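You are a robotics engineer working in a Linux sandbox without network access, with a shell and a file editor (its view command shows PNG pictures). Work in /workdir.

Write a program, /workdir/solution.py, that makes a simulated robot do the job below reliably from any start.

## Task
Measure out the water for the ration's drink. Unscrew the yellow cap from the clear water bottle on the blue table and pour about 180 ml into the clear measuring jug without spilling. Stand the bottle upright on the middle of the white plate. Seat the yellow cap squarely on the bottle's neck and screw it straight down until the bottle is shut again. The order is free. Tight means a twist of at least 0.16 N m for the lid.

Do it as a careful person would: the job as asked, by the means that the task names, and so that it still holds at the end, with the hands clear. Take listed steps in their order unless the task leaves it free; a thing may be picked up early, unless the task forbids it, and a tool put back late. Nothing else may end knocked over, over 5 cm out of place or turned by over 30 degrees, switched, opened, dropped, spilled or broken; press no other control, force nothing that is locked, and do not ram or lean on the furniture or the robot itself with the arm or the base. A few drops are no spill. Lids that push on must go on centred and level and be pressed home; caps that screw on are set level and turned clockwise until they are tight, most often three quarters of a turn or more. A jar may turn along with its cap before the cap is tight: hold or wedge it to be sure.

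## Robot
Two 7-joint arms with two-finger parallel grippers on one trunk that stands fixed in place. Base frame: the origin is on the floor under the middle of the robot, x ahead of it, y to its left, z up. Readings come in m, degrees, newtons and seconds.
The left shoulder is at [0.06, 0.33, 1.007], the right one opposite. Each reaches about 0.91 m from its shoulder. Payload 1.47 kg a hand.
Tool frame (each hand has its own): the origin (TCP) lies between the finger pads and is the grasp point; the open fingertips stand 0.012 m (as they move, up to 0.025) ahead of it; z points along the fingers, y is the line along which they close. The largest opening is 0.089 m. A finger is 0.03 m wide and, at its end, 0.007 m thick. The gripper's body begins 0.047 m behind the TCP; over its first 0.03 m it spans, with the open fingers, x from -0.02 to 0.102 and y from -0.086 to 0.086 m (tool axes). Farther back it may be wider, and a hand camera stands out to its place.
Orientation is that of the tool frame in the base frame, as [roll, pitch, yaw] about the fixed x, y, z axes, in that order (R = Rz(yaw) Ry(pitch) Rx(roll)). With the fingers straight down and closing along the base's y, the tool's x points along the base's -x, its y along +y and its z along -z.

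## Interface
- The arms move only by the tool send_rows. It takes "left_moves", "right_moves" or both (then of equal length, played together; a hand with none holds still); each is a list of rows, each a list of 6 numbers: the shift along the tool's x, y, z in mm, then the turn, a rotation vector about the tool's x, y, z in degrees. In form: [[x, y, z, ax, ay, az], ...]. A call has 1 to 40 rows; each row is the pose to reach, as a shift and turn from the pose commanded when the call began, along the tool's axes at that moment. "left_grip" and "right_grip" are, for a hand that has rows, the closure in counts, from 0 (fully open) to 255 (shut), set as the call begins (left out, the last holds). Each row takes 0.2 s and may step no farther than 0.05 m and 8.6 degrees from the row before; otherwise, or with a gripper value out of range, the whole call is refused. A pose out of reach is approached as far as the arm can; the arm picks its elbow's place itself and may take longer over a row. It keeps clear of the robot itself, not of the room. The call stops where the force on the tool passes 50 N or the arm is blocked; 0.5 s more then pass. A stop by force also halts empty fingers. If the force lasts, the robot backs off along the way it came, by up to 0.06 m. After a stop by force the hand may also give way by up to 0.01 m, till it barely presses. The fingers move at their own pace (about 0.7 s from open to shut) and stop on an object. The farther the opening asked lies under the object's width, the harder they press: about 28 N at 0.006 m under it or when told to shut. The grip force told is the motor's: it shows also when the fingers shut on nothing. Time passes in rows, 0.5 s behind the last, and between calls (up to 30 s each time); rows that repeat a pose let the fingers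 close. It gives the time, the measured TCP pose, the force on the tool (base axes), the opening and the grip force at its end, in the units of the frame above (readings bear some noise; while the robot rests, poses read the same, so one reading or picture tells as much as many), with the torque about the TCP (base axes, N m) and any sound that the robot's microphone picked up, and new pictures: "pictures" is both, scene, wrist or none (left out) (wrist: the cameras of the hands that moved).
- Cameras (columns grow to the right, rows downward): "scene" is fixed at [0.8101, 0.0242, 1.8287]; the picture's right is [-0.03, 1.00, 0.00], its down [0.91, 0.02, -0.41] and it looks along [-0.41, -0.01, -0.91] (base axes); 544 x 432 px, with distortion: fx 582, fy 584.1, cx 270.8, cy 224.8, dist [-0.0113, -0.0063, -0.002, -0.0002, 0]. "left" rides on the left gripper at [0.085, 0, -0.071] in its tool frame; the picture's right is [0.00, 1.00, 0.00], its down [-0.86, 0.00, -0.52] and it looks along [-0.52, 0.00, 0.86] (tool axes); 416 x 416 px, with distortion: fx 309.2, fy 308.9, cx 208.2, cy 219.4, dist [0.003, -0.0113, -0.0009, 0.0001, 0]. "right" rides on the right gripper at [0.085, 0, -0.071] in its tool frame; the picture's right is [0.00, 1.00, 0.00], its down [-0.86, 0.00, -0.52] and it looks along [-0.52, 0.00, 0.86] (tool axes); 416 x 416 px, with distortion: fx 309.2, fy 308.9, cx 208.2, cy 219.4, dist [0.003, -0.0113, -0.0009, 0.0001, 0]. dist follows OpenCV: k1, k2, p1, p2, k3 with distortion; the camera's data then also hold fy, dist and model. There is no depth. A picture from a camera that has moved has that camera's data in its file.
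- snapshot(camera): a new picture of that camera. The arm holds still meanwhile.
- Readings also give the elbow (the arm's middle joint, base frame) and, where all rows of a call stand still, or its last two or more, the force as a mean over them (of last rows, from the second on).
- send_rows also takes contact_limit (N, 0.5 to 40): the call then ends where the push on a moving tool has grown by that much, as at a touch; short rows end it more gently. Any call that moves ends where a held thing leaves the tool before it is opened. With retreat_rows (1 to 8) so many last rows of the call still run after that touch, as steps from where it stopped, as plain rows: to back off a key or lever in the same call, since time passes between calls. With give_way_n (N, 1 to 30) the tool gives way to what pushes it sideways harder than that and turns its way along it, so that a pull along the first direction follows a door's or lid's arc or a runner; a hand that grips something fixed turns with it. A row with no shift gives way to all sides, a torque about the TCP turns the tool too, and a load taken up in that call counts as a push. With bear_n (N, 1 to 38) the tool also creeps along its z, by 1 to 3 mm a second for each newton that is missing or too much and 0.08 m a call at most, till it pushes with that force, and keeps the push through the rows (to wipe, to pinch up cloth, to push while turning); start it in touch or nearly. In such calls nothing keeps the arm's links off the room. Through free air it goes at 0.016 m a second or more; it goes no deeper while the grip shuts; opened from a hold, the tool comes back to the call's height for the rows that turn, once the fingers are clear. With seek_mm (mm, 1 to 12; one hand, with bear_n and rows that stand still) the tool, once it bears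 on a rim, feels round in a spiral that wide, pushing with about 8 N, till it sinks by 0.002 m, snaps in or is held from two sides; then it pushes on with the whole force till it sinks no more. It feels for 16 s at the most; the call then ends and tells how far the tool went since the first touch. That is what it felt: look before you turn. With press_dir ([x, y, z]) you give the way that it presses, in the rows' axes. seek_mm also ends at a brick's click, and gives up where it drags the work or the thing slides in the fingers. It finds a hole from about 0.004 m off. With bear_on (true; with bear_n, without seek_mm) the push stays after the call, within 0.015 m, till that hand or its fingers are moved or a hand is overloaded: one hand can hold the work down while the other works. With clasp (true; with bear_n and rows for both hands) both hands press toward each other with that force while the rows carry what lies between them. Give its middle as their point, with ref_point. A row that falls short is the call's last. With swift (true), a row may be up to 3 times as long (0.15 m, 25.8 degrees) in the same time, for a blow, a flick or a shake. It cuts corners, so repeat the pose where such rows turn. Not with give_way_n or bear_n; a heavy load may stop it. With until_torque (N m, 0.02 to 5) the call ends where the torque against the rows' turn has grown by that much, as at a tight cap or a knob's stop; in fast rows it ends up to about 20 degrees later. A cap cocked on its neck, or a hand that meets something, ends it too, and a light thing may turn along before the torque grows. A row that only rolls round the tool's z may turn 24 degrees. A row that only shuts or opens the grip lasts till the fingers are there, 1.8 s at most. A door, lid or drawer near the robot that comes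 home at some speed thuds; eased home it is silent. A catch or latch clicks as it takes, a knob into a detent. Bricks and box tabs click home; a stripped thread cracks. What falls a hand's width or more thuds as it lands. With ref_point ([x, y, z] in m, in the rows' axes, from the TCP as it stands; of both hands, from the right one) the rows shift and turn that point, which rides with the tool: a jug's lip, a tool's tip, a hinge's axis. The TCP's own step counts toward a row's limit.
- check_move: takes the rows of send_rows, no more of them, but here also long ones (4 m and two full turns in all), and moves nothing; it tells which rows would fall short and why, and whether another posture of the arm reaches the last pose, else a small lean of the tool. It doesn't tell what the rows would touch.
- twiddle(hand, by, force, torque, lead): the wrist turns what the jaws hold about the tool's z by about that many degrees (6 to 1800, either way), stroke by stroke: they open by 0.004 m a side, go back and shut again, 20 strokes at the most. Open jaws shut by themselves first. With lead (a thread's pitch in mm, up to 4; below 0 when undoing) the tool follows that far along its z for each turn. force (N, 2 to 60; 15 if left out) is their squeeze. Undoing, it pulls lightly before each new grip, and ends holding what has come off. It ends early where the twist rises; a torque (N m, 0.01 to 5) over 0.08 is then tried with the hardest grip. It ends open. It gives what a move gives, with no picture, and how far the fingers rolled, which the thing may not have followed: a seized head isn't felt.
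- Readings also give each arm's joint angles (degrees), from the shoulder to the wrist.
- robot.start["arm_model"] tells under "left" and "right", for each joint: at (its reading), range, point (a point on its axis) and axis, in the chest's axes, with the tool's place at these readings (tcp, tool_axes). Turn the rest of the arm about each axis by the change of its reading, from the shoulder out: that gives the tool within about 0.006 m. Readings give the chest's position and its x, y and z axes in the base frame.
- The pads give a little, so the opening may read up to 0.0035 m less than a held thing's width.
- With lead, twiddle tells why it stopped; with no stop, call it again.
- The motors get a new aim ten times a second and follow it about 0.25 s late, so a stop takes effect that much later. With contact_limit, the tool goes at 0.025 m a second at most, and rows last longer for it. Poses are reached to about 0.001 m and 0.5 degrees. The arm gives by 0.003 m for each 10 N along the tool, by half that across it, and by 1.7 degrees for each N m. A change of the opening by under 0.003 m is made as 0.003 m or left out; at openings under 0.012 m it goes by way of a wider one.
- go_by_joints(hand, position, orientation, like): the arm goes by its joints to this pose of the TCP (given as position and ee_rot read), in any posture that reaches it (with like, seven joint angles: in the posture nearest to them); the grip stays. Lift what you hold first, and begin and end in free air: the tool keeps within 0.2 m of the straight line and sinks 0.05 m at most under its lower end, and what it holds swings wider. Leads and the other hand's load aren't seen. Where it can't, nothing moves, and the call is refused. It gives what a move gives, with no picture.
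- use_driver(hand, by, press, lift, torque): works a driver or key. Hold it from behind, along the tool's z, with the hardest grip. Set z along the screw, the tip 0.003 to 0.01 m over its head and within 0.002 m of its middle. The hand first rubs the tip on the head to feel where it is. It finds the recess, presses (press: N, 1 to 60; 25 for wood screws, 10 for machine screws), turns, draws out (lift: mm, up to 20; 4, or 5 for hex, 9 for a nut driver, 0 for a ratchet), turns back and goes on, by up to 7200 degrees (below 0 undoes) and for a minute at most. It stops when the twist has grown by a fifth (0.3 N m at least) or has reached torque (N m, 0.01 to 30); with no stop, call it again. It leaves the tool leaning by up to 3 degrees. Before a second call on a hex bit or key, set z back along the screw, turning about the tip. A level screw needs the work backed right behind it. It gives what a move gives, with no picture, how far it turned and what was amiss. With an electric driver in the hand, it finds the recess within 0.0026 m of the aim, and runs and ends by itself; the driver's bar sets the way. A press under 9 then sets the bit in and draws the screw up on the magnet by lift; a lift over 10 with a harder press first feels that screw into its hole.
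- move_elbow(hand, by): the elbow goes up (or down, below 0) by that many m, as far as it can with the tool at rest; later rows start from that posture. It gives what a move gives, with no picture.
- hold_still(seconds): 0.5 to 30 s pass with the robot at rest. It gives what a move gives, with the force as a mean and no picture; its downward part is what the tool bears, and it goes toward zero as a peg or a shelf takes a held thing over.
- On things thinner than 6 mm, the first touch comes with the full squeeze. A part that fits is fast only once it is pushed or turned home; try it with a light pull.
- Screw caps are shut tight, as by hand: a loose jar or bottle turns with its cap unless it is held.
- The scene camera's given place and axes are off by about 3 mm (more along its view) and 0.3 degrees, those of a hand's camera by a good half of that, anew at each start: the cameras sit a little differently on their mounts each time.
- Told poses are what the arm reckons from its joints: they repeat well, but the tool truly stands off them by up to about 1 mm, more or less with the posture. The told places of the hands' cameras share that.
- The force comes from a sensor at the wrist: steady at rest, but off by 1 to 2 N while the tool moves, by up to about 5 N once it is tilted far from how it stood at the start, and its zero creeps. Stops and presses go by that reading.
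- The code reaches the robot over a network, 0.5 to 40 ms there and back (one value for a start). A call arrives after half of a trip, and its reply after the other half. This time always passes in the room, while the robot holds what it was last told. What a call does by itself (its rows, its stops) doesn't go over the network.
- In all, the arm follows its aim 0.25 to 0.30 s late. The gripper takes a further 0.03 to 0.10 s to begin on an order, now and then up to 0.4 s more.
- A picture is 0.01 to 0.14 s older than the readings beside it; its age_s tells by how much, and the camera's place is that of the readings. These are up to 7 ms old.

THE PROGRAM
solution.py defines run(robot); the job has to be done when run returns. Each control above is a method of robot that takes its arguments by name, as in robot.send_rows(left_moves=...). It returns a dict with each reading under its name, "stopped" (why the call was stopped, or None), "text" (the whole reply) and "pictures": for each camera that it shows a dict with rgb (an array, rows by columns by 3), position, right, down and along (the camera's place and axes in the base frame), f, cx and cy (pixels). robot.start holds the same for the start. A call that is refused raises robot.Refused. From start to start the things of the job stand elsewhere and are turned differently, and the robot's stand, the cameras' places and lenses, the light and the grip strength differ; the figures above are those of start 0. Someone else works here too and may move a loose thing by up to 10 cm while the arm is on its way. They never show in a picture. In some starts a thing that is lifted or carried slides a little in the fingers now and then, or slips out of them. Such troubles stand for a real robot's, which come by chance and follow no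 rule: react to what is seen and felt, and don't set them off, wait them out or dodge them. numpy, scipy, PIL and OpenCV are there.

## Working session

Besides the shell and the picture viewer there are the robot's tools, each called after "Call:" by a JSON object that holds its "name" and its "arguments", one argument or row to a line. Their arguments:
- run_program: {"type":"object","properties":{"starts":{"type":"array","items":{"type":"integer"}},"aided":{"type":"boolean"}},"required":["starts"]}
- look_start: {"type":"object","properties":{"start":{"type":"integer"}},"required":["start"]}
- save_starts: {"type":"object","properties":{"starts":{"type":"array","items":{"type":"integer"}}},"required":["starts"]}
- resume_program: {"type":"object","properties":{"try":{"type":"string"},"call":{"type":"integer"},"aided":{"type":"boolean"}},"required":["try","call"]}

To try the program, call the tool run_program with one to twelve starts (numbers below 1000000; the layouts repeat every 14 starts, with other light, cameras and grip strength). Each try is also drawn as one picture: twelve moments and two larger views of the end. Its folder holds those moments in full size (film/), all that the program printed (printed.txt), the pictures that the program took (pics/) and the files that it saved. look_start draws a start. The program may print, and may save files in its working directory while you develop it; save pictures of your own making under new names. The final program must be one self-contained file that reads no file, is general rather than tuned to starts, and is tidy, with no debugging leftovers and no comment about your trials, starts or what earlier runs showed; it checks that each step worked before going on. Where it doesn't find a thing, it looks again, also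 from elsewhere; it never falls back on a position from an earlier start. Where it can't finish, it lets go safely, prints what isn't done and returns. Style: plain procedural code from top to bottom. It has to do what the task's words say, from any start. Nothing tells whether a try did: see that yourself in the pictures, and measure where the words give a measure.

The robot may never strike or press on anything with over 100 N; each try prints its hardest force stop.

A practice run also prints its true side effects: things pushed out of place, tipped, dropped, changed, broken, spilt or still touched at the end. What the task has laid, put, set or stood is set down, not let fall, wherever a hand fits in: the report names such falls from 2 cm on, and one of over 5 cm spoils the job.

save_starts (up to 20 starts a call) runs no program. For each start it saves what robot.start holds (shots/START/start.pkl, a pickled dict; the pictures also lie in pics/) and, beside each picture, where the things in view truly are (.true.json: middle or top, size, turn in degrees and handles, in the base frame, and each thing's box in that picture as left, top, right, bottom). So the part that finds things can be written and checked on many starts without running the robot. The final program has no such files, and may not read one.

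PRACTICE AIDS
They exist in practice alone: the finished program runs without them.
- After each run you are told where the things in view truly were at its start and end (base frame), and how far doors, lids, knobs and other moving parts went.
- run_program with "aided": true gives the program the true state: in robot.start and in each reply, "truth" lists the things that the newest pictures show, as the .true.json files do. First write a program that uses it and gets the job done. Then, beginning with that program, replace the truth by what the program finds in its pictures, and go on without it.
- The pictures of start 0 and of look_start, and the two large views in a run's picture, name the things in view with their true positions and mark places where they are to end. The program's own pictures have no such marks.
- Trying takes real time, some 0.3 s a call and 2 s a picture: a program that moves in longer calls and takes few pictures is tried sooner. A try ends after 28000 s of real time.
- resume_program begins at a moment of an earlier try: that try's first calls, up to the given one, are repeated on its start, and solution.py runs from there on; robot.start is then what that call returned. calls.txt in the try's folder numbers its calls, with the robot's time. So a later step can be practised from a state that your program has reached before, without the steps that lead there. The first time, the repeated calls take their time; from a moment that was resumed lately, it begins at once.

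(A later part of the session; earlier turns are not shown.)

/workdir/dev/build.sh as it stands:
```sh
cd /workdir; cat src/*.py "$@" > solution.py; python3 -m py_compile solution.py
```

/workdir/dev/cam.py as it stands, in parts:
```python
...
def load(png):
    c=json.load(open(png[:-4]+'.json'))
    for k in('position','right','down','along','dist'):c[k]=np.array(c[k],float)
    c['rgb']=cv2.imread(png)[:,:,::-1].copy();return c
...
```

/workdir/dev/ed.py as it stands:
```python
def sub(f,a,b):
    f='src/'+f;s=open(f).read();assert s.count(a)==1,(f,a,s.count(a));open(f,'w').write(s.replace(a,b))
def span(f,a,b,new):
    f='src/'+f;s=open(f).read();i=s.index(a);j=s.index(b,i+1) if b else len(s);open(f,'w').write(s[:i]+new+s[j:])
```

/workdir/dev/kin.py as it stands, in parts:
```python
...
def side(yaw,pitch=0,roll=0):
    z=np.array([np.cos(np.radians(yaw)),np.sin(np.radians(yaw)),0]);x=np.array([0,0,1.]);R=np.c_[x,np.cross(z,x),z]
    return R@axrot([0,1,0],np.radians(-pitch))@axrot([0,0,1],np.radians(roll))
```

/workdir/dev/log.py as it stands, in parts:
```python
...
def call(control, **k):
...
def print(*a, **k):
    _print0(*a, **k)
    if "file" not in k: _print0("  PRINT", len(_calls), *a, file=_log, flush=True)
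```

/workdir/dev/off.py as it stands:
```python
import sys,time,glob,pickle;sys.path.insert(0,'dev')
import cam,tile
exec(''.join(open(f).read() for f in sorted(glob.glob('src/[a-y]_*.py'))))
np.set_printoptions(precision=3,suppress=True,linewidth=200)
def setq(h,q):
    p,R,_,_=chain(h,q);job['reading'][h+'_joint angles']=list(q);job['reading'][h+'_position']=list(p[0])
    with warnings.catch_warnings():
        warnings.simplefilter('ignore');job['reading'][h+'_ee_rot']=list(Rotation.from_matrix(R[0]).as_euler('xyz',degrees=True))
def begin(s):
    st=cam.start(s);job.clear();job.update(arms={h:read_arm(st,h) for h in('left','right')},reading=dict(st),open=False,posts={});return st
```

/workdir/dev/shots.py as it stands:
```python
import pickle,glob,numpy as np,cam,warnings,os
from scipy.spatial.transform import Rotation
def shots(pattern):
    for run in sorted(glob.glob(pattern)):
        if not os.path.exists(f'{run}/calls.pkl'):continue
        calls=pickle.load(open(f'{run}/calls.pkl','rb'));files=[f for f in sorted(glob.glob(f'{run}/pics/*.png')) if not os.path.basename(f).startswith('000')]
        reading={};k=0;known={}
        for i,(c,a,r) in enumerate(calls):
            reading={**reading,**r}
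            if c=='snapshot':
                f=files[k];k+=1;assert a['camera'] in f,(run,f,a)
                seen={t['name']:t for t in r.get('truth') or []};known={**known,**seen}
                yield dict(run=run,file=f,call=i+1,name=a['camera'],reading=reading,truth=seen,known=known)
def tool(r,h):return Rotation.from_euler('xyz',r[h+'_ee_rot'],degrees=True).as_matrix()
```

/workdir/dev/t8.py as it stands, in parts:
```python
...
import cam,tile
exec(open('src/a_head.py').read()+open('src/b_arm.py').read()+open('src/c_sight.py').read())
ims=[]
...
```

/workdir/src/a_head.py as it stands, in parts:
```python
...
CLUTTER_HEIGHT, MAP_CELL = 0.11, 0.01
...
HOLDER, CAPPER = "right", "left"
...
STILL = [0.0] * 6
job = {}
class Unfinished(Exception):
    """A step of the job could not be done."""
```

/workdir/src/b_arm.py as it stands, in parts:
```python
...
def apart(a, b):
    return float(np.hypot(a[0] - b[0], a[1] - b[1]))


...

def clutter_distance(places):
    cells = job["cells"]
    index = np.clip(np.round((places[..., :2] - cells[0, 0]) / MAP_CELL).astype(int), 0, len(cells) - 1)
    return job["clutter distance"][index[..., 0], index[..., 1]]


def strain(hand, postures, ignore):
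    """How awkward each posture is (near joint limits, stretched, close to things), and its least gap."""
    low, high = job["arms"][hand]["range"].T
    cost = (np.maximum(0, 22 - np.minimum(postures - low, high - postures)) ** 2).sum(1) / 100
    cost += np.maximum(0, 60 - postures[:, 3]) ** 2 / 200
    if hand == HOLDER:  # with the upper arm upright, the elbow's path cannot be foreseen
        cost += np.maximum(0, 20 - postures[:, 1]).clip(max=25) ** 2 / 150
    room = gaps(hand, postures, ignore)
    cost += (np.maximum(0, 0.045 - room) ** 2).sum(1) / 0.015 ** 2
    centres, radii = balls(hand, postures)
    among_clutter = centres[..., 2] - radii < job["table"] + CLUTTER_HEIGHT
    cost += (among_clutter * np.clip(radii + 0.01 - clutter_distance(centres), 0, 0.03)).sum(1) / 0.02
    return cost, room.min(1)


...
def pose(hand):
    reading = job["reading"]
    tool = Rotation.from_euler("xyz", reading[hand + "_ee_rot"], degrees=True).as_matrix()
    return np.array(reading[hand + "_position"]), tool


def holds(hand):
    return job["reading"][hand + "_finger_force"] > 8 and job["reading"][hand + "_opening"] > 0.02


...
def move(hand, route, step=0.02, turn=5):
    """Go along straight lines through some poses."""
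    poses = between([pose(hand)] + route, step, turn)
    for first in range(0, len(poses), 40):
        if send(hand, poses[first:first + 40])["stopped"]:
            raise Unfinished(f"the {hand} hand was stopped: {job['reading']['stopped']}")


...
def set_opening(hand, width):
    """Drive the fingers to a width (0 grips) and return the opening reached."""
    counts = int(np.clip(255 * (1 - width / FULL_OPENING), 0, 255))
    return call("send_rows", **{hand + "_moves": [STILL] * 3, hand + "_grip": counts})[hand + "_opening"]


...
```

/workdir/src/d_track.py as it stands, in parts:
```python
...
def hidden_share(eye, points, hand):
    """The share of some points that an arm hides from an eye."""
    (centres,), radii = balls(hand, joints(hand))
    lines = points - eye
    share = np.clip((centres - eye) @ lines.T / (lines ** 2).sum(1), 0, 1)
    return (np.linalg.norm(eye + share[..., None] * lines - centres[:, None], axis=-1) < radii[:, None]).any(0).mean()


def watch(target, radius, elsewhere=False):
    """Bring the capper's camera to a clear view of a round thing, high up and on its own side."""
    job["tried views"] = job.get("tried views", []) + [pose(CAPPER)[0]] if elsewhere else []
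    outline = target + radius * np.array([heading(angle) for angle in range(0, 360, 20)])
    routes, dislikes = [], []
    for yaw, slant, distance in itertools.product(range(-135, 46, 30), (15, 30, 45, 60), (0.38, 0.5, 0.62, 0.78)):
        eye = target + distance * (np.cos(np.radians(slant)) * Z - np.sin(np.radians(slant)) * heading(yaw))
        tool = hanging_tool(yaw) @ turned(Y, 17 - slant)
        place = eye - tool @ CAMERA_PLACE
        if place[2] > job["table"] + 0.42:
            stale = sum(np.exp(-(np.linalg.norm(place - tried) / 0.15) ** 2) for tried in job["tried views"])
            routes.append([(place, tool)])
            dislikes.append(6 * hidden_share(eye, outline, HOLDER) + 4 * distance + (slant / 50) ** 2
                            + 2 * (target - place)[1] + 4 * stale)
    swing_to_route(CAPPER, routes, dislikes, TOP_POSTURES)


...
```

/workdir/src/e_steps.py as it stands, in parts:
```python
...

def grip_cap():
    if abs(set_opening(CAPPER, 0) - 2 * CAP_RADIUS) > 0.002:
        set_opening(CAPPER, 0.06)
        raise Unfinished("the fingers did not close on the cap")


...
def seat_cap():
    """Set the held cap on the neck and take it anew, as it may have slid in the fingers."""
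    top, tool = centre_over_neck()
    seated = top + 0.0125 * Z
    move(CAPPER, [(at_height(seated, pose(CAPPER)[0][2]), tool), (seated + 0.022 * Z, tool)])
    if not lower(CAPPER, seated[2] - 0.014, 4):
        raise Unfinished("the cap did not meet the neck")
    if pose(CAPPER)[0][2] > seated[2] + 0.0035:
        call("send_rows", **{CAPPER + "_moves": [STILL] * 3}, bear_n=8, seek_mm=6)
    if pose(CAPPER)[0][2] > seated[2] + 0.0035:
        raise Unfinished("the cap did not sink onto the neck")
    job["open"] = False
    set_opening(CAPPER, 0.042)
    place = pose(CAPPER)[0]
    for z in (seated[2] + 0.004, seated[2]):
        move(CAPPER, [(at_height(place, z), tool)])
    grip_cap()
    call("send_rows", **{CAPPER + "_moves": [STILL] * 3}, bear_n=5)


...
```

Call:
{"name": "run_program", "arguments": {
  "starts": [33,34,31,32,52,39],
  "aided": true
}}

```text
start 33: the program ran to its end; ended at 275 s after 191 calls; force stops 0; side effects: none; picture: runs/031_start33/film.png
truly, at the start (base frame, m): water bottle middle [0.559, -0.066, 0.856], turned 42.0 degrees; measuring jug middle [0.504, 0.232, 0.822], turned -165.0 degrees; side plate middle [0.842, -0.325, 0.76], turned 17.0 degrees; lid middle [0.559, -0.066, 0.96], turned 42.0 degrees
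truly, at the end (base frame, m): water bottle middle [0.532, -0.046, 0.856], turned 36.0 degrees; measuring jug middle [0.504, 0.232, 0.822], turned -165.0 degrees; side plate middle [0.842, -0.325, 0.76], turned 17.0 degrees
truly, parts that move: dial turns from 0 (shut) to 355 (open) degrees: 0 at the start, 0 to 0 on the way, 0 at the end
FAULT bottle moved
FAULT cap drop late
Trouble: the left hand has no free way to its next place.
Trouble: the fallen cap is not found.
Trouble: the fallen cap is not found.
Not done: pouring the water, screwing the cap on, standing the bottle on the plate.
calls 191 time 274.9

start 34: the program ran to its end; ended at 480 s after 229 calls; force stops 0; side effects: none; picture: runs/031_start34/film.png
truly, at the start (base frame, m): water bottle middle [0.402, -0.421, 0.856], turned 132.0 degrees; measuring jug middle [0.513, -0.041, 0.822], turned -38.0 degrees; side plate middle [0.319, -0.669, 0.76], turned 138.0 degrees; lid middle [0.402, -0.421, 0.96], turned 132.0 degrees
truly, at the end (base frame, m): water bottle middle [0.341, -0.197, 0.856], turned 160.0 degrees; measuring jug middle [0.513, -0.041, 0.822], turned -38.0 degrees; side plate middle [0.319, -0.669, 0.76], turned 138.0 degrees; lid middle [0.3, -0.04, 0.756], turned 25.0 degrees; pouch stand middle [0.71, -0.29, 0.8], turned 90.0 degrees; dial middle [0.68, -0.1, 0.798], turned to 0.0 degrees (shut 0.0, open 355.0)
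truly, parts that move: dial turns from 0 (shut) to 355 (open) degrees: 0 at the start, 0 to 0 on the way, 0 at the end; kitchen scale tare button slides from 0 (shut) to 2 (open) mm: -0 at the start, -0 to -0 on the way, -0 at the end
FAULT plate moved
FAULT cap drop early
Trouble: injected.
FAULT jug moved
By the bottle's weight, the jug holds 178 ml.
Trouble: the cap did not sink onto the neck.
Trouble: the cap did not sink onto the neck.
Trouble: the cap did not sink onto the neck.
Not done: screwing the cap on, standing the bottle on the plate.
calls 229 time 479.8

start 31: the program ran to its end; ended at 356 s after 221 calls; force stops 0; side effects: none; picture: runs/031_start31/film.png
truly, at the start (base frame, m): water bottle middle [0.729, -0.121, 0.856], turned 125.0 degrees; measuring jug middle [0.431, 0.252, 0.822], turned -119.0 degrees; side plate middle [0.787, -0.319, 0.76], turned -21.0 degrees; lid middle [0.729, -0.121, 0.96], turned 125.0 degrees
truly, at the end (base frame, m): water bottle middle [0.8, -0.319, 0.863], turned 76.0 degrees; measuring jug middle [0.431, 0.252, 0.822], turned -119.0 degrees; side plate middle [0.787, -0.319, 0.76], turned -21.0 degrees; lid middle [0.8, -0.319, 0.966], turned -62.0 degrees
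truly, parts that move: dial turns from 0 (shut) to 355 (open) degrees: 0 at the start, 0 to 0 on the way, 0 at the end; kitchen scale tare button slides from 0 (shut) to 2 (open) mm: -0 at the start, -0 to -0 on the way, -0 at the end
FAULT bottle drop first
Trouble: injected.
By the bottle's weight, the jug holds 174 ml.
FAULT plate biased
The water is measured out, and the shut bottle stands on the plate.
calls 221 time 355.6

start 32: the program ran to its end; ended at 355 s after 232 calls; force stops 0; side effects: none; picture: runs/031_start32/film.png
truly, at the start (base frame, m): water bottle middle [0.59, 0.045, 0.856], turned -149.0 degrees; measuring jug middle [0.434, 0.315, 0.822], turned -11.0 degrees; side plate middle [0.735, -0.231, 0.76], turned -131.0 degrees; lid middle [0.59, 0.045, 0.96], turned -149.0 degrees
truly, at the end (base frame, m): water bottle middle [0.732, -0.231, 0.863], turned 164.0 degrees; measuring jug middle [0.434, 0.315, 0.822], turned -11.0 degrees; side plate middle [0.735, -0.231, 0.76], turned -131.0 degrees; lid middle [0.732, -0.231, 0.966], turned -35.0 degrees
truly, parts that move: dial turns from 0 (shut) to 355 (open) degrees: 0 at the start, 0 to 0 on the way, 0 at the end; kitchen scale tare button slides from 0 (shut) to 2 (open) mm: -0 at the start, -0 to -0 on the way, -0 at the end
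FAULT bottle moved
FAULT jug moved
By the bottle's weight, the jug holds 176 ml.
FAULT bottle drop plate
Trouble: injected.
The water is measured out, and the shut bottle stands on the plate.
calls 232 time 354.8

start 52: the program ran to its end; ended at 262 s after 182 calls; force stops 0; side effects: none; picture: runs/031_start52/film.png
truly, at the start (base frame, m): water bottle middle [0.571, 0.083, 0.856], turned -153.0 degrees; measuring jug middle [0.477, 0.4, 0.822], turned -41.0 degrees; side plate middle [0.774, -0.299, 0.76], turned -44.0 degrees; lid middle [0.571, 0.083, 0.96], turned -153.0 degrees
truly, at the end (base frame, m): water bottle middle [0.569, 0.085, 0.856], turned -159.0 degrees; measuring jug middle [0.477, 0.4, 0.822], turned -41.0 degrees; side plate middle [0.774, -0.299, 0.76], turned -44.0 degrees
truly, parts that move: dial turns from 0 (shut) to 355 (open) degrees: 0 at the start, 0 to 0 on the way, 0 at the end; kitchen scale tare button slides from 0 (shut) to 2 (open) mm: -0 at the start, -0 to -0 on the way, -0 at the end
FAULT plate moved
FAULT cap drop late
Trouble: the fallen cap is not found.
Trouble: the fallen cap is not found.
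Trouble: the fallen cap is not found.
Not done: pouring the water, screwing the cap on, standing the bottle on the plate.
calls 182 time 261.9

start 39: the program ran to its end; ended at 372 s after 217 calls; force stops 0; side effects: none; picture: runs/031_start39/film.png
truly, at the start (base frame, m): water bottle middle [0.518, -0.005, 0.856], turned -7.0 degrees; measuring jug middle [0.391, 0.284, 0.822], turned -134.0 degrees; side plate middle [0.664, -0.213, 0.76], turned -18.0 degrees; lid middle [0.518, -0.005, 0.96], turned -7.0 degrees
truly, at the end (base frame, m): water bottle middle [0.663, -0.212, 0.863], turned -34.0 degrees; measuring jug middle [0.391, 0.284, 0.822], turned -134.0 degrees; side plate middle [0.664, -0.213, 0.76], turned -18.0 degrees; lid middle [0.663, -0.212, 0.966], turned -175.0 degrees
truly, parts that move: dial turns from 0 (shut) to 355 (open) degrees: 0 at the start, 0 to 0 on the way, 0 at the end
FAULT bottle moved
FAULT cap drop early
Trouble: injected.
By the bottle's weight, the jug holds 177 ml.
FAULT plate biased
The water is measured out, and the shut bottle stands on the plate.
calls 217 time 372.4
```

```bash
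cd /workdir && for s in 33 34; do echo == $s; cat runs/031_start$s/log.txt | cut -c1-190; done
```

```text
== 33
watch 0-2 t 4.0 
    ~ true water bottle at [559. -66. 856.   0.] call 3
    ~ true lid at [559. -66. 960.   0.] call 3
find_jug 2 jug err [ 1.6 -2.5  6.3] 1.00 1.00 0.56 0.88 0.88 0.43 0.60 0.53 0.78 0.80
survey 0 bottle err [-5.9 -4.   6.3] jug err [ 1.6 -2.5  6.3] plate err [-6.9  1.   6.3]
  PRINT 3 FAULT bottle moved
find_bottle 12 bottle err [-4.  -8.4  5.4] 0.90 - 1.00
close_in 12-16 t 15.7 False L [  31    2  -19   77    2  103 -153] R [-108   38   87  131   51   78 -123]
find_bottle 18 bottle err [-0.6 -4.2  2.9] 0.88 -
find_jug 20 jug err [ 3.1 -4.   2.9] 0.80
find_bottle 22 bottle err [-1.7 -2.7  0.6] 0.83 - 1.00
find_jug 25 jug err [ 3.1 -4.   0.6] 0.78
find_bottle 27 bottle err [-0.5  0.8 -0.4] 0.98
find_bottle 29 bottle err [-0.4  1.2 -0.8] 0.92
close_in 18-32 t 27.1 True L [  31    2  -19   77    2  103 -153] R [ -49   71   61  114   52   44 -144]
take_bottle 3-32 t 27.1 
carry 32-33 t 30.4  L [  31    2  -19   77    2  103 -153] R [ -57   67   73  127   67   31 -151]
   call 35 send_rows right t 40.3 STOP stopped in row 5 (right hand): touch  [0.5327, -0.0494, 0.8365] [-0.3, 0.4, -0.4] [0.03, -0.06, -0.04] 0.0588 None
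set_down 33-37 t 44.4 
    ~ true water bottle at [532. -50. 856.   0.] call 38
    ~ true lid at [532. -50. 960.   0.] call 38
find_bottle 37 bottle err [-0.6  1.5 -0.9] 1.00
find_bottle 39 bottle err [ 0.2  1.5 -0.7] 0.92
close_in 37-42 t 48.9 True L [  31    2  -19   77    2  103 -153] R [ -53   73   66  124   64   32 -156]
stand_for_work 3-42 t 48.9 
    ~ true water bottle inhand [20.  0. -0. -0.] call 46
centre_over_neck 42 bottle err [ 0.4 -2.2 -0.7] 0.94 0.83
   call 51 send_rows left t 64.9 STOP stopped in row 13 (left hand): touch  [0.5325, -0.0512, 0.9914] [-0.3, -0.2, 1.4] [0.03, -0.06, 0.01] 0.0 None
feel_cap 48-53 t 67.1 0.9664
   call 56 twiddle left t 100.6 STOP it has come off its thread and is still held  [0.5313, -0.0501, 0.9853] [-0.1, 0.0, 0.3] [0.0, -0.02, 0.0] 0.0316 -311.0
open_bottle 3-58 t 103.3  L [ 56  30 -27  62  14  90 162] R [ -53   73   66  124   64   32 -156]
take_bottle 58-58 t 103.3 
stand_for_work 58-58 t 103.3 
open_bottle 58-58 t 103.3  L [ 56  30 -27  62  14  90 162] R [ -53   73   66  124   64   32 -156]
weigh_bottle 58-88 t 136.3 249.4054
watch 88-90 t 139.4 
    ~ true lid inhand [ 0.  0. 17.  0.] call 91
find_jug 90 jug err [ 3.1  0.5 -0.1] 0.86
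carry 91-92 t 147.9  L [ 24   3 -12  77   0 102 146] R [ -11   65   66   78   32   84 -106]
find_jug 92 jug err [ 1.6  0.5 -0.1] 0.86
find_jug 94 jug err [ 1.6  0.5 -0.1] 0.74
find_mouth 96 from jug [-16.  -2.  -2.] -
bring_to_jug 88-96 t 152.9 
pour 96-123 t 183.5 252.1386
  PRINT 123 FAULT cap drop late
take_bottle 124-124 t 185.7 
carry 124-125 t 193.8  L [ 24   3 -12  77   0 102 146] R [ -56   65   72  126   68   33 -151]
   call 127 send_rows right t 203.8 STOP stopped in row 5 (right hand): touch  [0.5333, -0.0461, 0.837] [-0.6, -0.2, 0.4] [-0.04, -0.04, -0.05] 0.0588 None
set_down 125-129 t 207.9 
    ~ true water bottle at [533. -47. 856.   0.] call 130
    ~ true lid at [506. 247. 760.   0.] call 130
find_bottle 129 bottle err [-0.8  0.3 -0.1] 0.96
find_bottle 131 bottle err [-1.2 -0.6 -0.1] 0.62/1.00
close_in 129-134 t 212.5 True L [ 24   3 -12  77   0 102 146] R [ -52   71   64  123   66   34 -157]
stand_for_work 124-134 t 212.5 
    ~ true water bottle inhand [19. -0.  1.  0.] call 135
watch 136-140 t 217.5 
watch 141-145 t 222.3 
watch 146-150 t 226.6 
  PRINT 151 Trouble: the left hand has no free way to its next place.
recover 151-152 t 228.5 
take_bottle 152-152 t 228.5 
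stand_for_work 152-152 t 228.5 
watch 154-156 t 231.2 
watch 157-161 t 235.4 
watch 162-166 t 239.5 
  PRINT 167 Trouble: the fallen cap is not found.
recover 167-168 t 240.7 
take_bottle 168-168 t 240.7 
stand_for_work 168-168 t 240.7 
watch 170-174 t 245.9 
watch 175-179 t 251.1 
watch 180-184 t 255.5 
  PRINT 185 Trouble: the fallen cap is not found.
recover 185-186 t 256.7 
carry 186-187 t 259.6  L [-60 -36 -59  76 -20 118  99] R [ -56   65   72  127   69   33 -152]
   call 189 send_rows right t 269.5 STOP stopped in row 4 (right hand): touch  [0.532, -0.047, 0.8383] [-0.5, -0.3, -0.1] [0.05, -0.07, -0.06] 0.0588 None
set_down 187-191 t 274.9 
  PRINT 191 Not done: pouring the water, screwing the cap on, standing the bottle on the plate.
  PRINT 191 calls 191 time 274.9
== 34
watch 0-2 t 4.0 
    ~ true water bottle at [ 402. -421.  856.    0.] call 3
    ~ true lid at [ 402. -421.  960.    0.] call 3
find_jug 2 jug err [-1.7 -0.8 -0. ] 1.00 1.00 - 0.88 0.87 0.49 0.69 0.49 0.80 0.86
survey 0 bottle err [-4.8  0.5 -0. ] jug err [-1.7 -0.8 -0. ] plate err [-5.8  0.5 -0. ]
  PRINT 3 FAULT plate moved
find_bottle 16 bottle err [3.  1.7 2.1] 1.00 -
find_jug 18 jug err [-3.2  0.7  2.1] 0.85
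find_bottle 20 bottle err [ 0.1 -3.3  4.9] 1.00 -
find_jug 22 jug err [-4.7  0.7  4.9] 0.85
find_bottle 24 bottle err [ 1.  -1.5  4.8] 1.00
find_bottle 26 bottle err [ 1.9 -1.1  4.6] 0.96
close_in 16-29 t 28.9 True L [  41   -4    6   91   -6   82 -148] R [-119   56   59  142   38   58 -146]
take_bottle 3-29 t 28.9 
carry 29-30 t 34.4  L [  41   -4    6   91   -6   82 -148] R [-111   52   77  160   40   55 -142]
   call 32 send_rows right t 44.4 STOP stopped in row 5 (right hand): touch  [0.3378, -0.2004, 0.8422] [0.0, 0.6, -1.5] [0.19, -0.09, -0.08] 0.0588 None
set_down 30-34 t 48.4 
    ~ true water bottle at [ 338. -199.  856.    0.] call 35
    ~ true lid at [ 338. -199.  960.    0.] call 35
find_bottle 34 bottle err [ 1.5 -0.9  4.5] 0.96
find_bottle 36 bottle err [ 1.8 -0.6  4.5] 0.94
close_in 34-39 t 53.5 True L [  41   -4    6   91   -6   82 -148] R [ -97   57   61  155   37   51 -150]
stand_for_work 3-39 t 53.5 
    ~ true water bottle inhand [14.  0.  0.  0.] call 43
centre_over_neck 39 bottle err [-1.5  0.3  4.5] 0.92 0.98
   call 48 send_rows left t 68.9 STOP stopped in row 17 (left hand): touch  [0.3385, -0.1983, 0.9909] [-0.1, 0.5, 0.8] [-0.02, 0.0, -0.01] 0.0 None
feel_cap 45-50 t 71.4 0.9659
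   call 53 twiddle left t 105.0 STOP it has come off its thread and is still held  [0.3386, -0.1978, 0.9846] [0.0, 0.2, 0.0] [-0.03, 0.0, -0.01] 0.0316 -311.0
open_bottle 3-55 t 107.6  L [ 72  26 -15  67   7  88 159] R [ -97   56   61  156   37   51 -150]
  PRINT 55 FAULT cap drop early
  PRINT 56 Trouble: injected.
recover 56-57 t 110.3 
take_bottle 57-57 t 110.3 
stand_for_work 57-57 t 110.3 
    ~ true lid at [ 339. -198.  963.    0.] call 58
regain_cap 57-58 t 110.3 
centre_over_neck 58 bottle err [ 0.1 -0.2 -0.6] 1.00 1.00 0.94
   call 67 send_rows left t 124.2 STOP stopped in row 11 (left hand): touch  [0.3389, -0.1984, 0.994] [0.0, 0.2, 0.5] [-0.05, 0.01, 0.0] 0.0 None
feel_cap 64-69 t 126.8 0.969
   call 72 twiddle left t 166.7 STOP it turns too hard, or the strokes slip, at about 0.72 N m  [0.3405, -0.1985, 0.9825] [-0.2, -0.2, 0.0] [0.02, -0.04, 0.0] 0.0472 -193.0
   call 73 twiddle left t 202.5 STOP it turns too hard, or the strokes slip, at about 0.77 N m  [0.3378, -0.1968, 0.9838] [0.0, 0.4, 0.1] [-0.07, -0.02, -0.01] 0.0464 -143.0
   call 74 twiddle left t 233.1 STOP it has come off its thread and is still held  [0.3382, -0.1963, 0.991] [-0.4, 1.4, -0.8] [0.01, 0.0, 0.01] 0.0316 -331.0
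open_bottle 57-76 t 235.7  L [ 62  25   0  67   0  88 163] R [ -96   56   61  154   35   52 -149]
take_bottle 76-76 t 235.7 
stand_for_work 76-76 t 235.7 
open_bottle 76-76 t 235.7  L [ 62  25   0  67   0  88 163] R [ -96   56   61  154   35   52 -149]
weigh_bottle 76-106 t 268.3 276.2487
  PRINT 106 FAULT jug moved
watch 106-108 t 271.6 
    ~ true lid inhand [-3. -0. 22. -1.] call 109
find_jug 108 jug err [-2.7  0.8 -0.6] 0.82
carry 109-110 t 279.2  L [ 28  10 -12  73  13  90 123] R [-74  88  84 162 -46  -6 -49]
    ~ true water bottle inhand [15. -0. -2.  1.] call 111
find_jug 110 jug err [-2.7  0.8 -0.6] 0.82
    ~ true water bottle inhand [11. -1. -4. -0.] call 113
find_jug 112 jug err [-1.2  0.8 -0.6] 0.82
find_mouth 114 from jug [-24.  -4. -11.] -
bring_to_jug 106-114 t 284.2 
pour 114-141 t 314.5 279.3432
take_bottle 141-141 t 314.5 
carry 141-142 t 320.2  L [ 28  10 -12  73  13  90 123] R [-126   96   63  161  -24   48  -94]
   call 143 send_rows right t 327.4 STOP stopped in row 33 (right hand): touch  [0.3371, -0.2004, 0.8523] [0.0, 0.6, -1.1] [0.16, -0.13, -0.05] 0.0584 None
set_down 142-145 t 331.1 
    ~ true water bottle at [ 337. -200.  856.    0.] call 146
find_bottle 145 bottle err [ 1.2 -2.  -0.6] 1.00
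find_bottle 147 bottle err [ 1.4 -2.3 -0.6] 0.96/0.93/1.00
close_in 145-150 t 335.6 True L [ 28  10 -12  73  13  90 123] R [-122   95   55  156  -26   47 -102]
stand_for_work 141-150 t 335.6 
open_bottle 141-150 t 335.6  L [ 28  10 -12  73  13  90 123] R [-122   95   55  156  -26   47 -102]
weigh_bottle 150-180 t 368.1 101.597
  PRINT 180 By the bottle's weight, the jug holds 178 ml.
measure_out 76-180 t 368.1 
take_bottle 180-180 t 368.1 
stand_for_work 180-180 t 368.1 
open_bottle 180-180 t 368.1  L [ 28  10 -12  73  13  90 123] R [-121   95   54  156  -26   46 -102]
    ~ true water bottle inhand [18. -0.  1.  0.] call 184
centre_over_neck 180 bottle err [-0.1  0.2 -0.6] 1.00 1.00
   call 188 send_rows left t 381.4 STOP stopped in row 10 (left hand): touch  [0.3391, -0.1985, 0.9911] [-0.3, 0.3, 0.3] [-0.02, -0.04, 0.0] 0.0312 None
   call 189 send_rows left t 390.4 STOP stopped in row 3 (left hand): it sank and bears again, or is held from two sides; the commanded pose is now the measured one  [0.3386, -0.2016, 0.9847
  PRINT 189 Trouble: the cap did not sink onto the neck.
recover 189-191 t 393.0 
take_bottle 191-191 t 393.0 
stand_for_work 191-191 t 393.0 
open_bottle 191-191 t 393.0  L [ 43  31  32  62 -16  92 -49] R [-122   96   54  156  -27   47 -102]
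centre_over_neck 191 bottle err [ 0.8 -1.4 -0.6] 1.00 1.00
   call 199 send_rows left t 405.5 STOP stopped in row 10 (left hand): touch  [0.3401, -0.1996, 0.9914] [-0.5, 0.4, 0.3] [-0.02, -0.06, -0.01] 0.0312 None
   call 200 send_rows left t 417.1 STOP stopped in row 3 (left hand): it sank and bears again, or is held from two sides; the commanded pose is now the measured one  [0.3413, -0.1951, 0.9848
  PRINT 200 Trouble: the cap did not sink onto the neck.
recover 200-202 t 419.8 
take_bottle 202-202 t 419.8 
stand_for_work 202-202 t 419.8 
open_bottle 202-202 t 419.8  L [ 60  26   2  67   0  88 152] R [-121   96   54  156  -27   47 -101]
centre_over_neck 202 bottle err [ 0.9 -0.5 -0.6] 1.00 1.00
   call 210 send_rows left t 432.0 STOP stopped in row 12 (left hand): touch  [0.3411, -0.1987, 0.9894] [-0.4, 0.0, 0.0] [0.01, -0.06, 0.0] 0.0312 None
   call 211 send_rows left t 440.4 STOP stopped in row 3 (left hand): it sank and bears again, or is held from two sides; the commanded pose is now the measured one  [0.3426, -0.2013, 0.9828
  PRINT 211 Trouble: the cap did not sink onto the neck.
recover 211-213 t 443.1 
carry 213-214 t 446.0  L [ 44  30  28  63 -13  91 -21] R [-124   95   64  161  -23   47  -94]
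   call 216 send_rows right t 455.7 STOP stopped in row 3 (right hand): touch  [0.341, -0.1981, 0.8387] [-0.2, 0.6, -1.3] [0.2, -0.14, -0.07] 0.0588 None
set_down 214-218 t 460.7 
   call 226 send_rows left t 473.6 STOP stopped in row 11 (left hand): touch  [0.2978, -0.0394, 0.7761] [-0.5, 0.4, -0.1] [-0.04, -0.07, 0.0] 0.0312 None
  PRINT 229 Not done: screwing the cap on, standing the bottle on the plate.
  PRINT 229 calls 229 time 479.8
```

View /workdir/runs/031_start33/film.png

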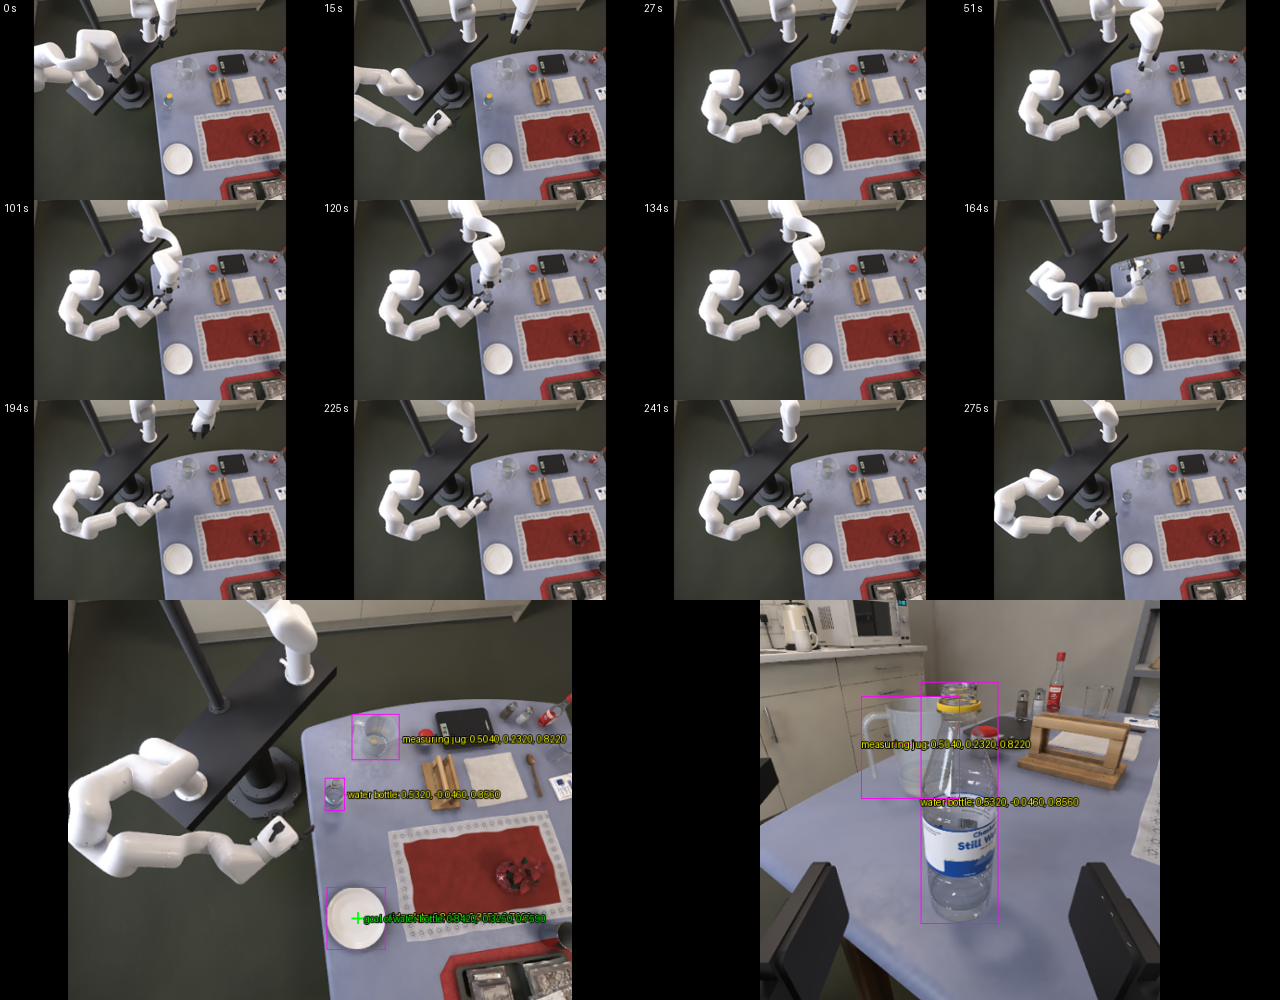

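View /workdir/runs/031_start52/film.png

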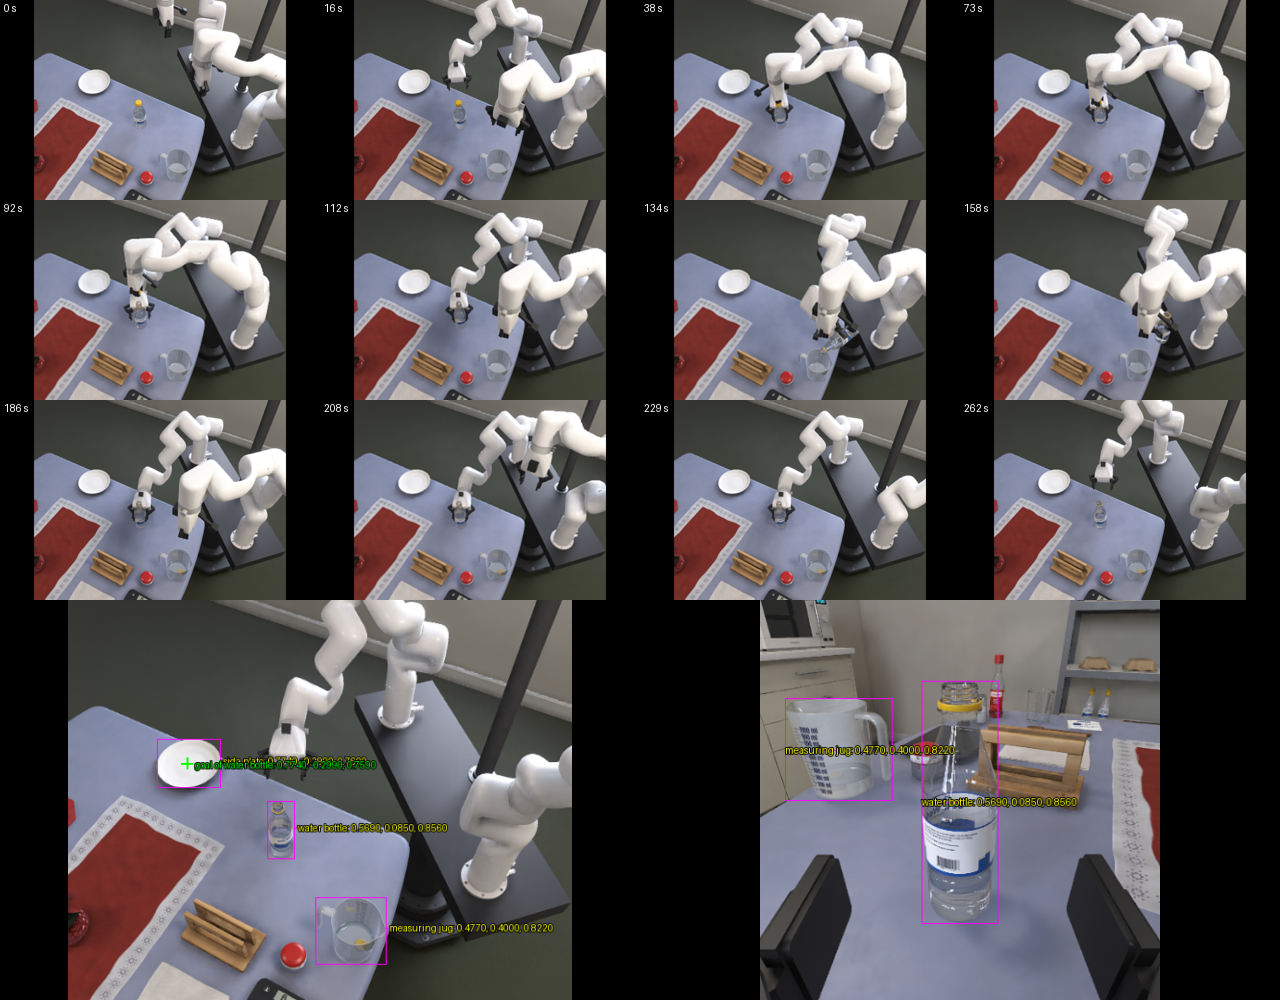

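```bash
cd /workdir && grep -A22 "FAULT cap drop early" runs/031_start39/log.txt | cut -c1-190; grep -A8 "^seat_cap\|centre_over_neck 1" runs/031_start39/log.txt | cut -c1-190|tail -22; grep "it sank" runs/031_start34/log.txt | cut -c150-; grep -h "sank\|seek\|felt for" runs/0[0-2]*/log.txt runs/030*/log.txt| cut -c1-260 | tail; grep -A25 "FAULT plate biased" runs/031_start31/log.txt | cut -c1-170;  grep -A22 "FAULT bottle drop" runs/031_start32/log.txt | cut -c1-170
```

```text
  PRINT 44 FAULT cap drop early
  PRINT 45 Trouble: injected.
recover 45-46 t 81.0 
take_bottle 46-46 t 81.0 
stand_for_work 46-46 t 81.0 
    ~ true lid at [518.  -4. 963.   0.] call 47
regain_cap 46-47 t 81.0 
centre_over_neck 47 bottle err [ 0.  -0.5 -0.3] 0.90 1.00 0.98
   call 56 send_rows left t 95.2 STOP stopped in row 11 (left hand): touch  [0.5182, -0.0048, 0.9942] [-0.2, 0.1, 0.6] [0.0, -0.01, -0.01] 0.0 None
feel_cap 53-58 t 97.6 0.9692
   call 61 twiddle left t 117.0 STOP it has come off its thread and is still held  [0.5183, -0.0058, 0.9873] [0.8, -0.1, 0.1] [0.0, -0.05, -0.01] 0.0311 -211.0
open_bottle 46-63 t 119.6  L [ 44  19  -9  76   3  85 158] R [  47   48  -38  121  122  106 -152]
take_bottle 63-63 t 119.6 
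stand_for_work 63-63 t 119.6 
open_bottle 63-63 t 119.6  L [ 44  19  -9  76   3  85 158] R [  47   48  -38  121  122  106 -152]
weigh_bottle 63-93 t 151.8 293.9178
watch 93-95 t 155.6 
    ~ true lid inhand [ 5.  0. 15. -1.] call 96
find_jug 95 jug err [ 0.3  1.2 -0.3] 0.88
carry 96-97 t 164.3  L [ 23 -22 -12 102  -6 102 146] R [  56   46  -31   80   92  125 -126]
find_jug 97 jug err [ 0.3  1.2 -0.3] 0.88
find_jug 99 jug err [ 1.8 -0.3 -0.3] 0.79
find_mouth 101 from jug [-15.  -2.  -3.] -
centre_over_neck 171 bottle err [ 0.1 -0.  -0.3] 1.00 1.00
   call 179 send_rows left t 278.2 STOP stopped in row 15 (left hand): touch  [0.5193, 0.0016, 0.9835] [-0.3, 0.4, 0.8] [-0.01, -0.03, -0.01] 0.0308 None
   call 180 send_rows left t 290.1 STOP stopped in row 3 (left hand): it sank and bears again, or is held from two sides; the commanded pose is now the measured one  [0.5194, 0.0068, 0.9775]
seat_cap 171-185 t 295.3 
   call 186 twiddle left t 322.2 STOP the twist at the wrist rose to the torque asked for  [0.521, 0.0022, 0.9756] [-0.2, 0.1, -0.2] [-0.02, -0.04, -0.01] 0.0473 245.0
   call 191 send_rows left t 330.4 STOP stopped in row 13 (left hand): touch  [0.5208, 0.0015, 0.9915] [-0.2, 0.3, 0.7] [-0.02, 0.0, -0.01] 0.0 None
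feel_cap 188-193 t 332.6 0.9665
shut_bottle 171-198 t 338.7 
  PRINT 198 FAULT plate biased
take_bottle 198-198 t 338.7 
watch 198-206 t 348.0 
carry 206-207 t 354.2  L [ -1  11  15  77  22  80 117] R [  39   39  -43  124  145   85 -145]
he measured one  [0.3386, -0.2016, 0.9847] [-0.9, 0.3, -0.4] [-0.01, -0.02, -0.01] 0.0312 None
he measured one  [0.3413, -0.1951, 0.9848] [-0.4, -0.4, 0.3] [0.03, -0.16, 0.02] 0.0312 None
he measured one  [0.3426, -0.2013, 0.9828] [-0.6, -0.6, 0.4] [-0.04, -0.12, -0.03] 0.0312 None
   call 158 send_rows left t 236.1 STOP stopped in row 3 (left hand): it sank and bears again, or is held from two sides; the commanded pose is now the measured one  [0.5618, 0.0283, 0.977] [0.4, -0.8, 0.6] [0.02, -0.01, -0.01] 0.0309 None
  PRINT 202 FAULT plate biased
take_bottle 202-202 t 319.5 
watch 202-212 t 331.4 
carry 212-213 t 339.1  L [ 47  18 -12  69   8  66 170] R [  23   51  -40  100  149   76 -136]
    ~ true lid at [ 800. -322. 1029.    1.] call 214
find_plate 213 plate err [ 9.3 -1.5 -0.8] 0.71
   call 217 send_rows right t 350.0 STOP stopped in row 5 (right hand): touch  [0.7969, -0.3204, 0.8452] [0.0, -0.3, 0.2] [-0.01, 0.04, 0.05] 0.0588 None
set_down 215-219 t 355.6 
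    ~ true water bottle at [ 800. -319.  863.    0.] call 220
    ~ true lid at [ 800. -319.  966.    0.] call 220
find_bottle 219 bottle err [-1.7 -0.8 -0.3] 1.00
find_plate 220 plate err [ 3.1 -0.2 -0.8] 0.74
stand_on_plate 202-221 t 355.6 
  PRINT 221 The water is measured out, and the shut bottle stands on the plate.
  PRINT 221 calls 221 time 355.6
  PRINT 198 FAULT bottle drop plate
  PRINT 199 Trouble: injected.
recover 199-203 t 318.9 
    ~ true water bottle at [ 730. -230.  863.    0.] call 207
    ~ true lid at [ 730. -230.  966.    0.] call 207
find_bottle 206 bottle err [ 3.1 -0.5 -6.8] 1.00 0.90
find_jug 208 jug err [-4.8  3.3 -0.8] 0.00 0.75
find_bottle 211 bottle err [ 1.6 -2.4 -6.8] 0.90 0.92
find_jug 213 jug err [-4.8  3.3 -0.8] 0.00 0.76
find_bottle 216 bottle err [ 5.2 -0.1 -6.8] 1.00
find_bottle 218 bottle err [ 4.8 -0.8 -6.8] 1.00
close_in 206-221 t 332.4 True L [  2  26  20  54  14  85 124] R [  24   56  -37  105  141   92 -142]
take_bottle 203-221 t 332.4 
watch 221-223 t 334.1 
carry 223-224 t 337.0  L [  2  26  20  54  14  85 124] R [  33   42  -41  115  145   81 -142]
    ~ true water bottle inhand [26. -2. -1. -0.] call 225
    ~ true lid at [ 730. -231. 1039.    0.] call 225
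find_plate 224 plate err [-1.4 -1.  -0.8] 0.75
   call 228 send_rows right t 349.3 STOP stopped in row 12 (right hand): touch  [0.7338, -0.2322, 0.8372] [0.3, -0.1, 0.5] [-0.08, -0.01, 0.04] 0.0608 None
set_down 226-230 t 354.8 
    ~ true water bottle at [ 732. -231.  863.    0.] call 231
    ~ true lid at [ 732. -231.  966.    0.] call 231
find_bottle 230 bottle err [ 2.2 -1.8 -0.3] 1.00
```

```bash
cd /workdir && ls runs/031_start34/pics/*left.png | tr '\n' ' '; cat dev/t22.py
```

```text
runs/031_start34/pics/000_left.png runs/031_start34/pics/003_left.png runs/031_start34/pics/021_left.png runs/031_start34/pics/022_left.png runs/031_start34/pics/026_left.png runs/031_start34/pics/027_left.png runs/031_start34/pics/052_left.png runs/031_start34/pics/055_left.png runs/031_start34/pics/071_left.png runs/031_start34/pics/076_left.png runs/031_start34/pics/079_left.png runs/031_start34/pics/130_left.png runs/031_start34/pics/133_left.png runs/031_start34/pics/135_left.png runs/031_start34/pics/136_left.png runs/031_start34/pics/211_left.png runs/031_start34/pics/213_left.png runs/031_start34/pics/223_left.png runs/031_start34/pics/225_left.png runs/031_start34/pics/235_left.png runs/031_start34/pics/237_left.png exec(open('dev/off.py').read())
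from shots import *
last=None
for s in shots(sys.argv[1]):
    r=s['reading']
    if 'left_opening' not in r or not 0.028<r['left_opening']<0.034 or 'lid' not in s['truth']:continue
    t=s['truth']['lid'];R=tool(r,'left');d=R.T@(np.array(t['centre'])-r['left_position'])
    if s['run']!=last:print('\n',s['run'],end=' ');last=s['run']
    print(s['call'],s['name'][0],(1000*d).round().astype(int),round(t['tilt']-np.degrees(np.arccos(-R[2,2]))),end=' | ')
print(t)
```

```bash
cd /workdir && cat > /tmp/e.py <<'EOF'
exec(open('dev/ed.py').read())
sub('b_arm.py','''def clutter_distance(places):
    cells = job["cells"]
    index = np.clip(np.round((places[..., :2] - cells[0, 0]) / MAP_CELL).astype(int), 0, len(cells) - 1)
    return job["clutter distance"][index[..., 0], index[..., 1]]
''','''def read_map(name, places):
    cells = job["cells"]
    index = np.clip(np.round((places[..., :2] - cells[0, 0]) / MAP_CELL).astype(int), 0, len(cells) - 1)
    return job[name][index[..., 0], index[..., 1]]
''')
sub('b_arm.py','clutter_distance(centres), 0','read_map("clutter distance", centres), 0')
sub('d_track.py','''            routes.append([(place, tool)])
            dislikes.append(6 * hidden_share(eye, outline, HOLDER) + 4 * distance + (slant / 50) ** 2
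                            + 2 * (target - place)[1] + 4 * stale)
''','''            bad_drop = 1.5 * (apart(place, job["jug"]) < 0.12) + 0.8 * (read_map("bare distance", place) < 0.03)
            routes.append([(place, tool)])
            dislikes.append(6 * hidden_share(eye, outline, HOLDER) + 4 * distance + (slant / 50) ** 2
                            + 2 * (target - place)[1] + 4 * stale + holds(CAPPER) * bad_drop)
''')
sub('d_track.py','''    """Bring the capper's camera to a clear view of a round thing, high up and on its own side."""''',
'''    """Bring the capper's camera to a clear view of a round thing: high up, on its own side, a held cap over bare table."""''')
span('e_steps.py','''    if pose(CAPPER)[0][2] > seated[2] + 0.0035:
        call(''','''    grip_cap()
    call("send_rows", **{CAPPER + "_moves": [STILL] * 3}, bear_n=5)''','''    if pose(CAPPER)[0][2] > seated[2] + 0.0035:
        reading = call("send_rows", **{CAPPER + "_moves": [STILL] * 3}, bear_n=8, seek_mm=6)
        if "it sank" not in str(reading["stopped"]) or pose(CAPPER)[0][2] > seated[2] + 0.008:
            raise Unfinished("the cap did not sink onto the neck")
    job["open"] = False
    set_opening(CAPPER, 0.042)
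    for place in (seated + 0.004 * Z, seated):
        move(CAPPER, [(place, tool)])
''')
EOF
python3 /tmp/e.py; sh dev/build.sh dev/log.py; ls shots; cat dev/cam.py; python3 - <<'EOF'
import json,glob,numpy as np
for s in range(14):
    T={}
    for f in glob.glob(f'/workdir/shots/{s}/pics/*.true.json'):
        d=json.load(open(f))
        for t in (d if isinstance(d,list) else d.get('things',d)): T[t['name']]=t
    print(s,{k:(np.round(v.get('centre',v.get('top'))[:2],2).tolist(),round(v.get('yaw',0))) for k,v in T.items() if k not in('lid','dial')})
EOF
```

```text
0
1
10
11
12
13
14
15
16
17
18
19
2
3
4
5
6
7
8
9
import numpy as np,cv2,json,pickle
def project(c,P):
    d=np.asarray(P,float)-c['position'];z=d@np.asarray(c['along']);x=d@np.asarray(c['right'])/z;y=d@np.asarray(c['down'])/z
    k1,k2,p1,p2,k3=c['dist'];r2=x*x+y*y;g=1+r2*(k1+r2*(k2+r2*k3))
    return np.stack([c['f']*(x*g+2*p1*x*y+p2*(r2+2*x*x))+c['cx'],c['fy']*(y*g+p1*(r2+2*y*y)+2*p2*x*y)+c['cy']],-1)
def rays(c,uv):
    K=np.array([[c['f'],0,c['cx']],[0,c['fy'],c['cy']],[0,0,1]])
    n=cv2.undistortPoints(np.asarray(uv,float).reshape(-1,1,2),K,np.asarray(c['dist'],float)).reshape(-1,2)
    return n[:,:1]*c['right']+n[:,1:]*c['down']+c['along']
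def onz(c,uv,z):
    d=rays(c,uv);return c['position']+d*((z-c['position'][2])/d[:,2:])
def load(png):
    c=json.load(open(png[:-4]+'.json'))
    for k in('position','right','down','along','dist'):c[k]=np.array(c[k],float)
    c['rgb']=cv2.imread(png)[:,:,::-1].copy();return c
def start(s): return pickle.load(open(f'/workdir/shots/{s}/start.pkl','rb'))
def things(s):
    o={}
    for c in ('scene','left','right'):
        for t in json.load(open(f'/workdir/shots/{s}/pics/000_{c}.true.json'))['things']: o[t['name']]=t
    return o
0 {'water bottle': ([0.52, -0.0], 85), 'measuring jug': ([0.55, 0.2], -82), 'side plate': ([0.64, -0.18], -137)}
1 {'water bottle': ([0.36, -0.22], -111), 'measuring jug': ([0.51, -0.0], 15), 'side plate': ([0.33, -0.63], 132)}
2 {'water bottle': ([0.44, -0.01], -136), 'measuring jug': ([0.42, 0.32], -84), 'side plate': ([0.75, -0.24], 143)}
3 {'water bottle': ([0.73, -0.12], 125), 'measuring jug': ([0.43, 0.25], -119), 'side plate': ([0.79, -0.32], -21)}
4 {'water bottle': ([0.59, 0.04], -149), 'measuring jug': ([0.43, 0.32], -11), 'side plate': ([0.74, -0.23], -131)}
5 {'water bottle': ([0.56, -0.07], 42), 'measuring jug': ([0.5, 0.23], -165), 'side plate': ([0.84, -0.32], 17)}
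6 {'water bottle': ([0.4, -0.42], 132), 'measuring jug': ([0.51, -0.04], -38), 'side plate': ([0.32, -0.67], 138)}
7 {'water bottle': ([0.62, 0.05], -159), 'measuring jug': ([0.54, 0.29], -137), 'side plate': ([0.76, -0.19], 128)}
8 {'water bottle': ([0.54, -0.08], -88), 'measuring jug': ([0.51, 0.28], -36), 'side plate': ([0.72, -0.28], -102)}
9 {'water bottle': ([0.54, 0.06], -178), 'measuring jug': ([0.52, 0.26], 81), 'side plate': ([0.64, -0.18], 45)}
10 {'water bottle': ([0.57, 0.08], -153), 'measuring jug': ([0.48, 0.4], -41), 'side plate': ([0.77, -0.3], -44)}
11 {'water bottle': ([0.52, -0.0], -7), 'measuring jug': ([0.39, 0.28], -134), 'side plate': ([0.66, -0.21], -18)}
12 {'water bottle': ([0.56, 0.01], 20), 'measuring jug': ([0.51, 0.25], 36), 'side plate': ([0.72, -0.24], 47)}
13 {'water bottle': ([0.52, -0.12], -94), 'measuring jug': ([0.62, 0.09], 42), 'side plate': ([0.66, -0.23], -136)}
```

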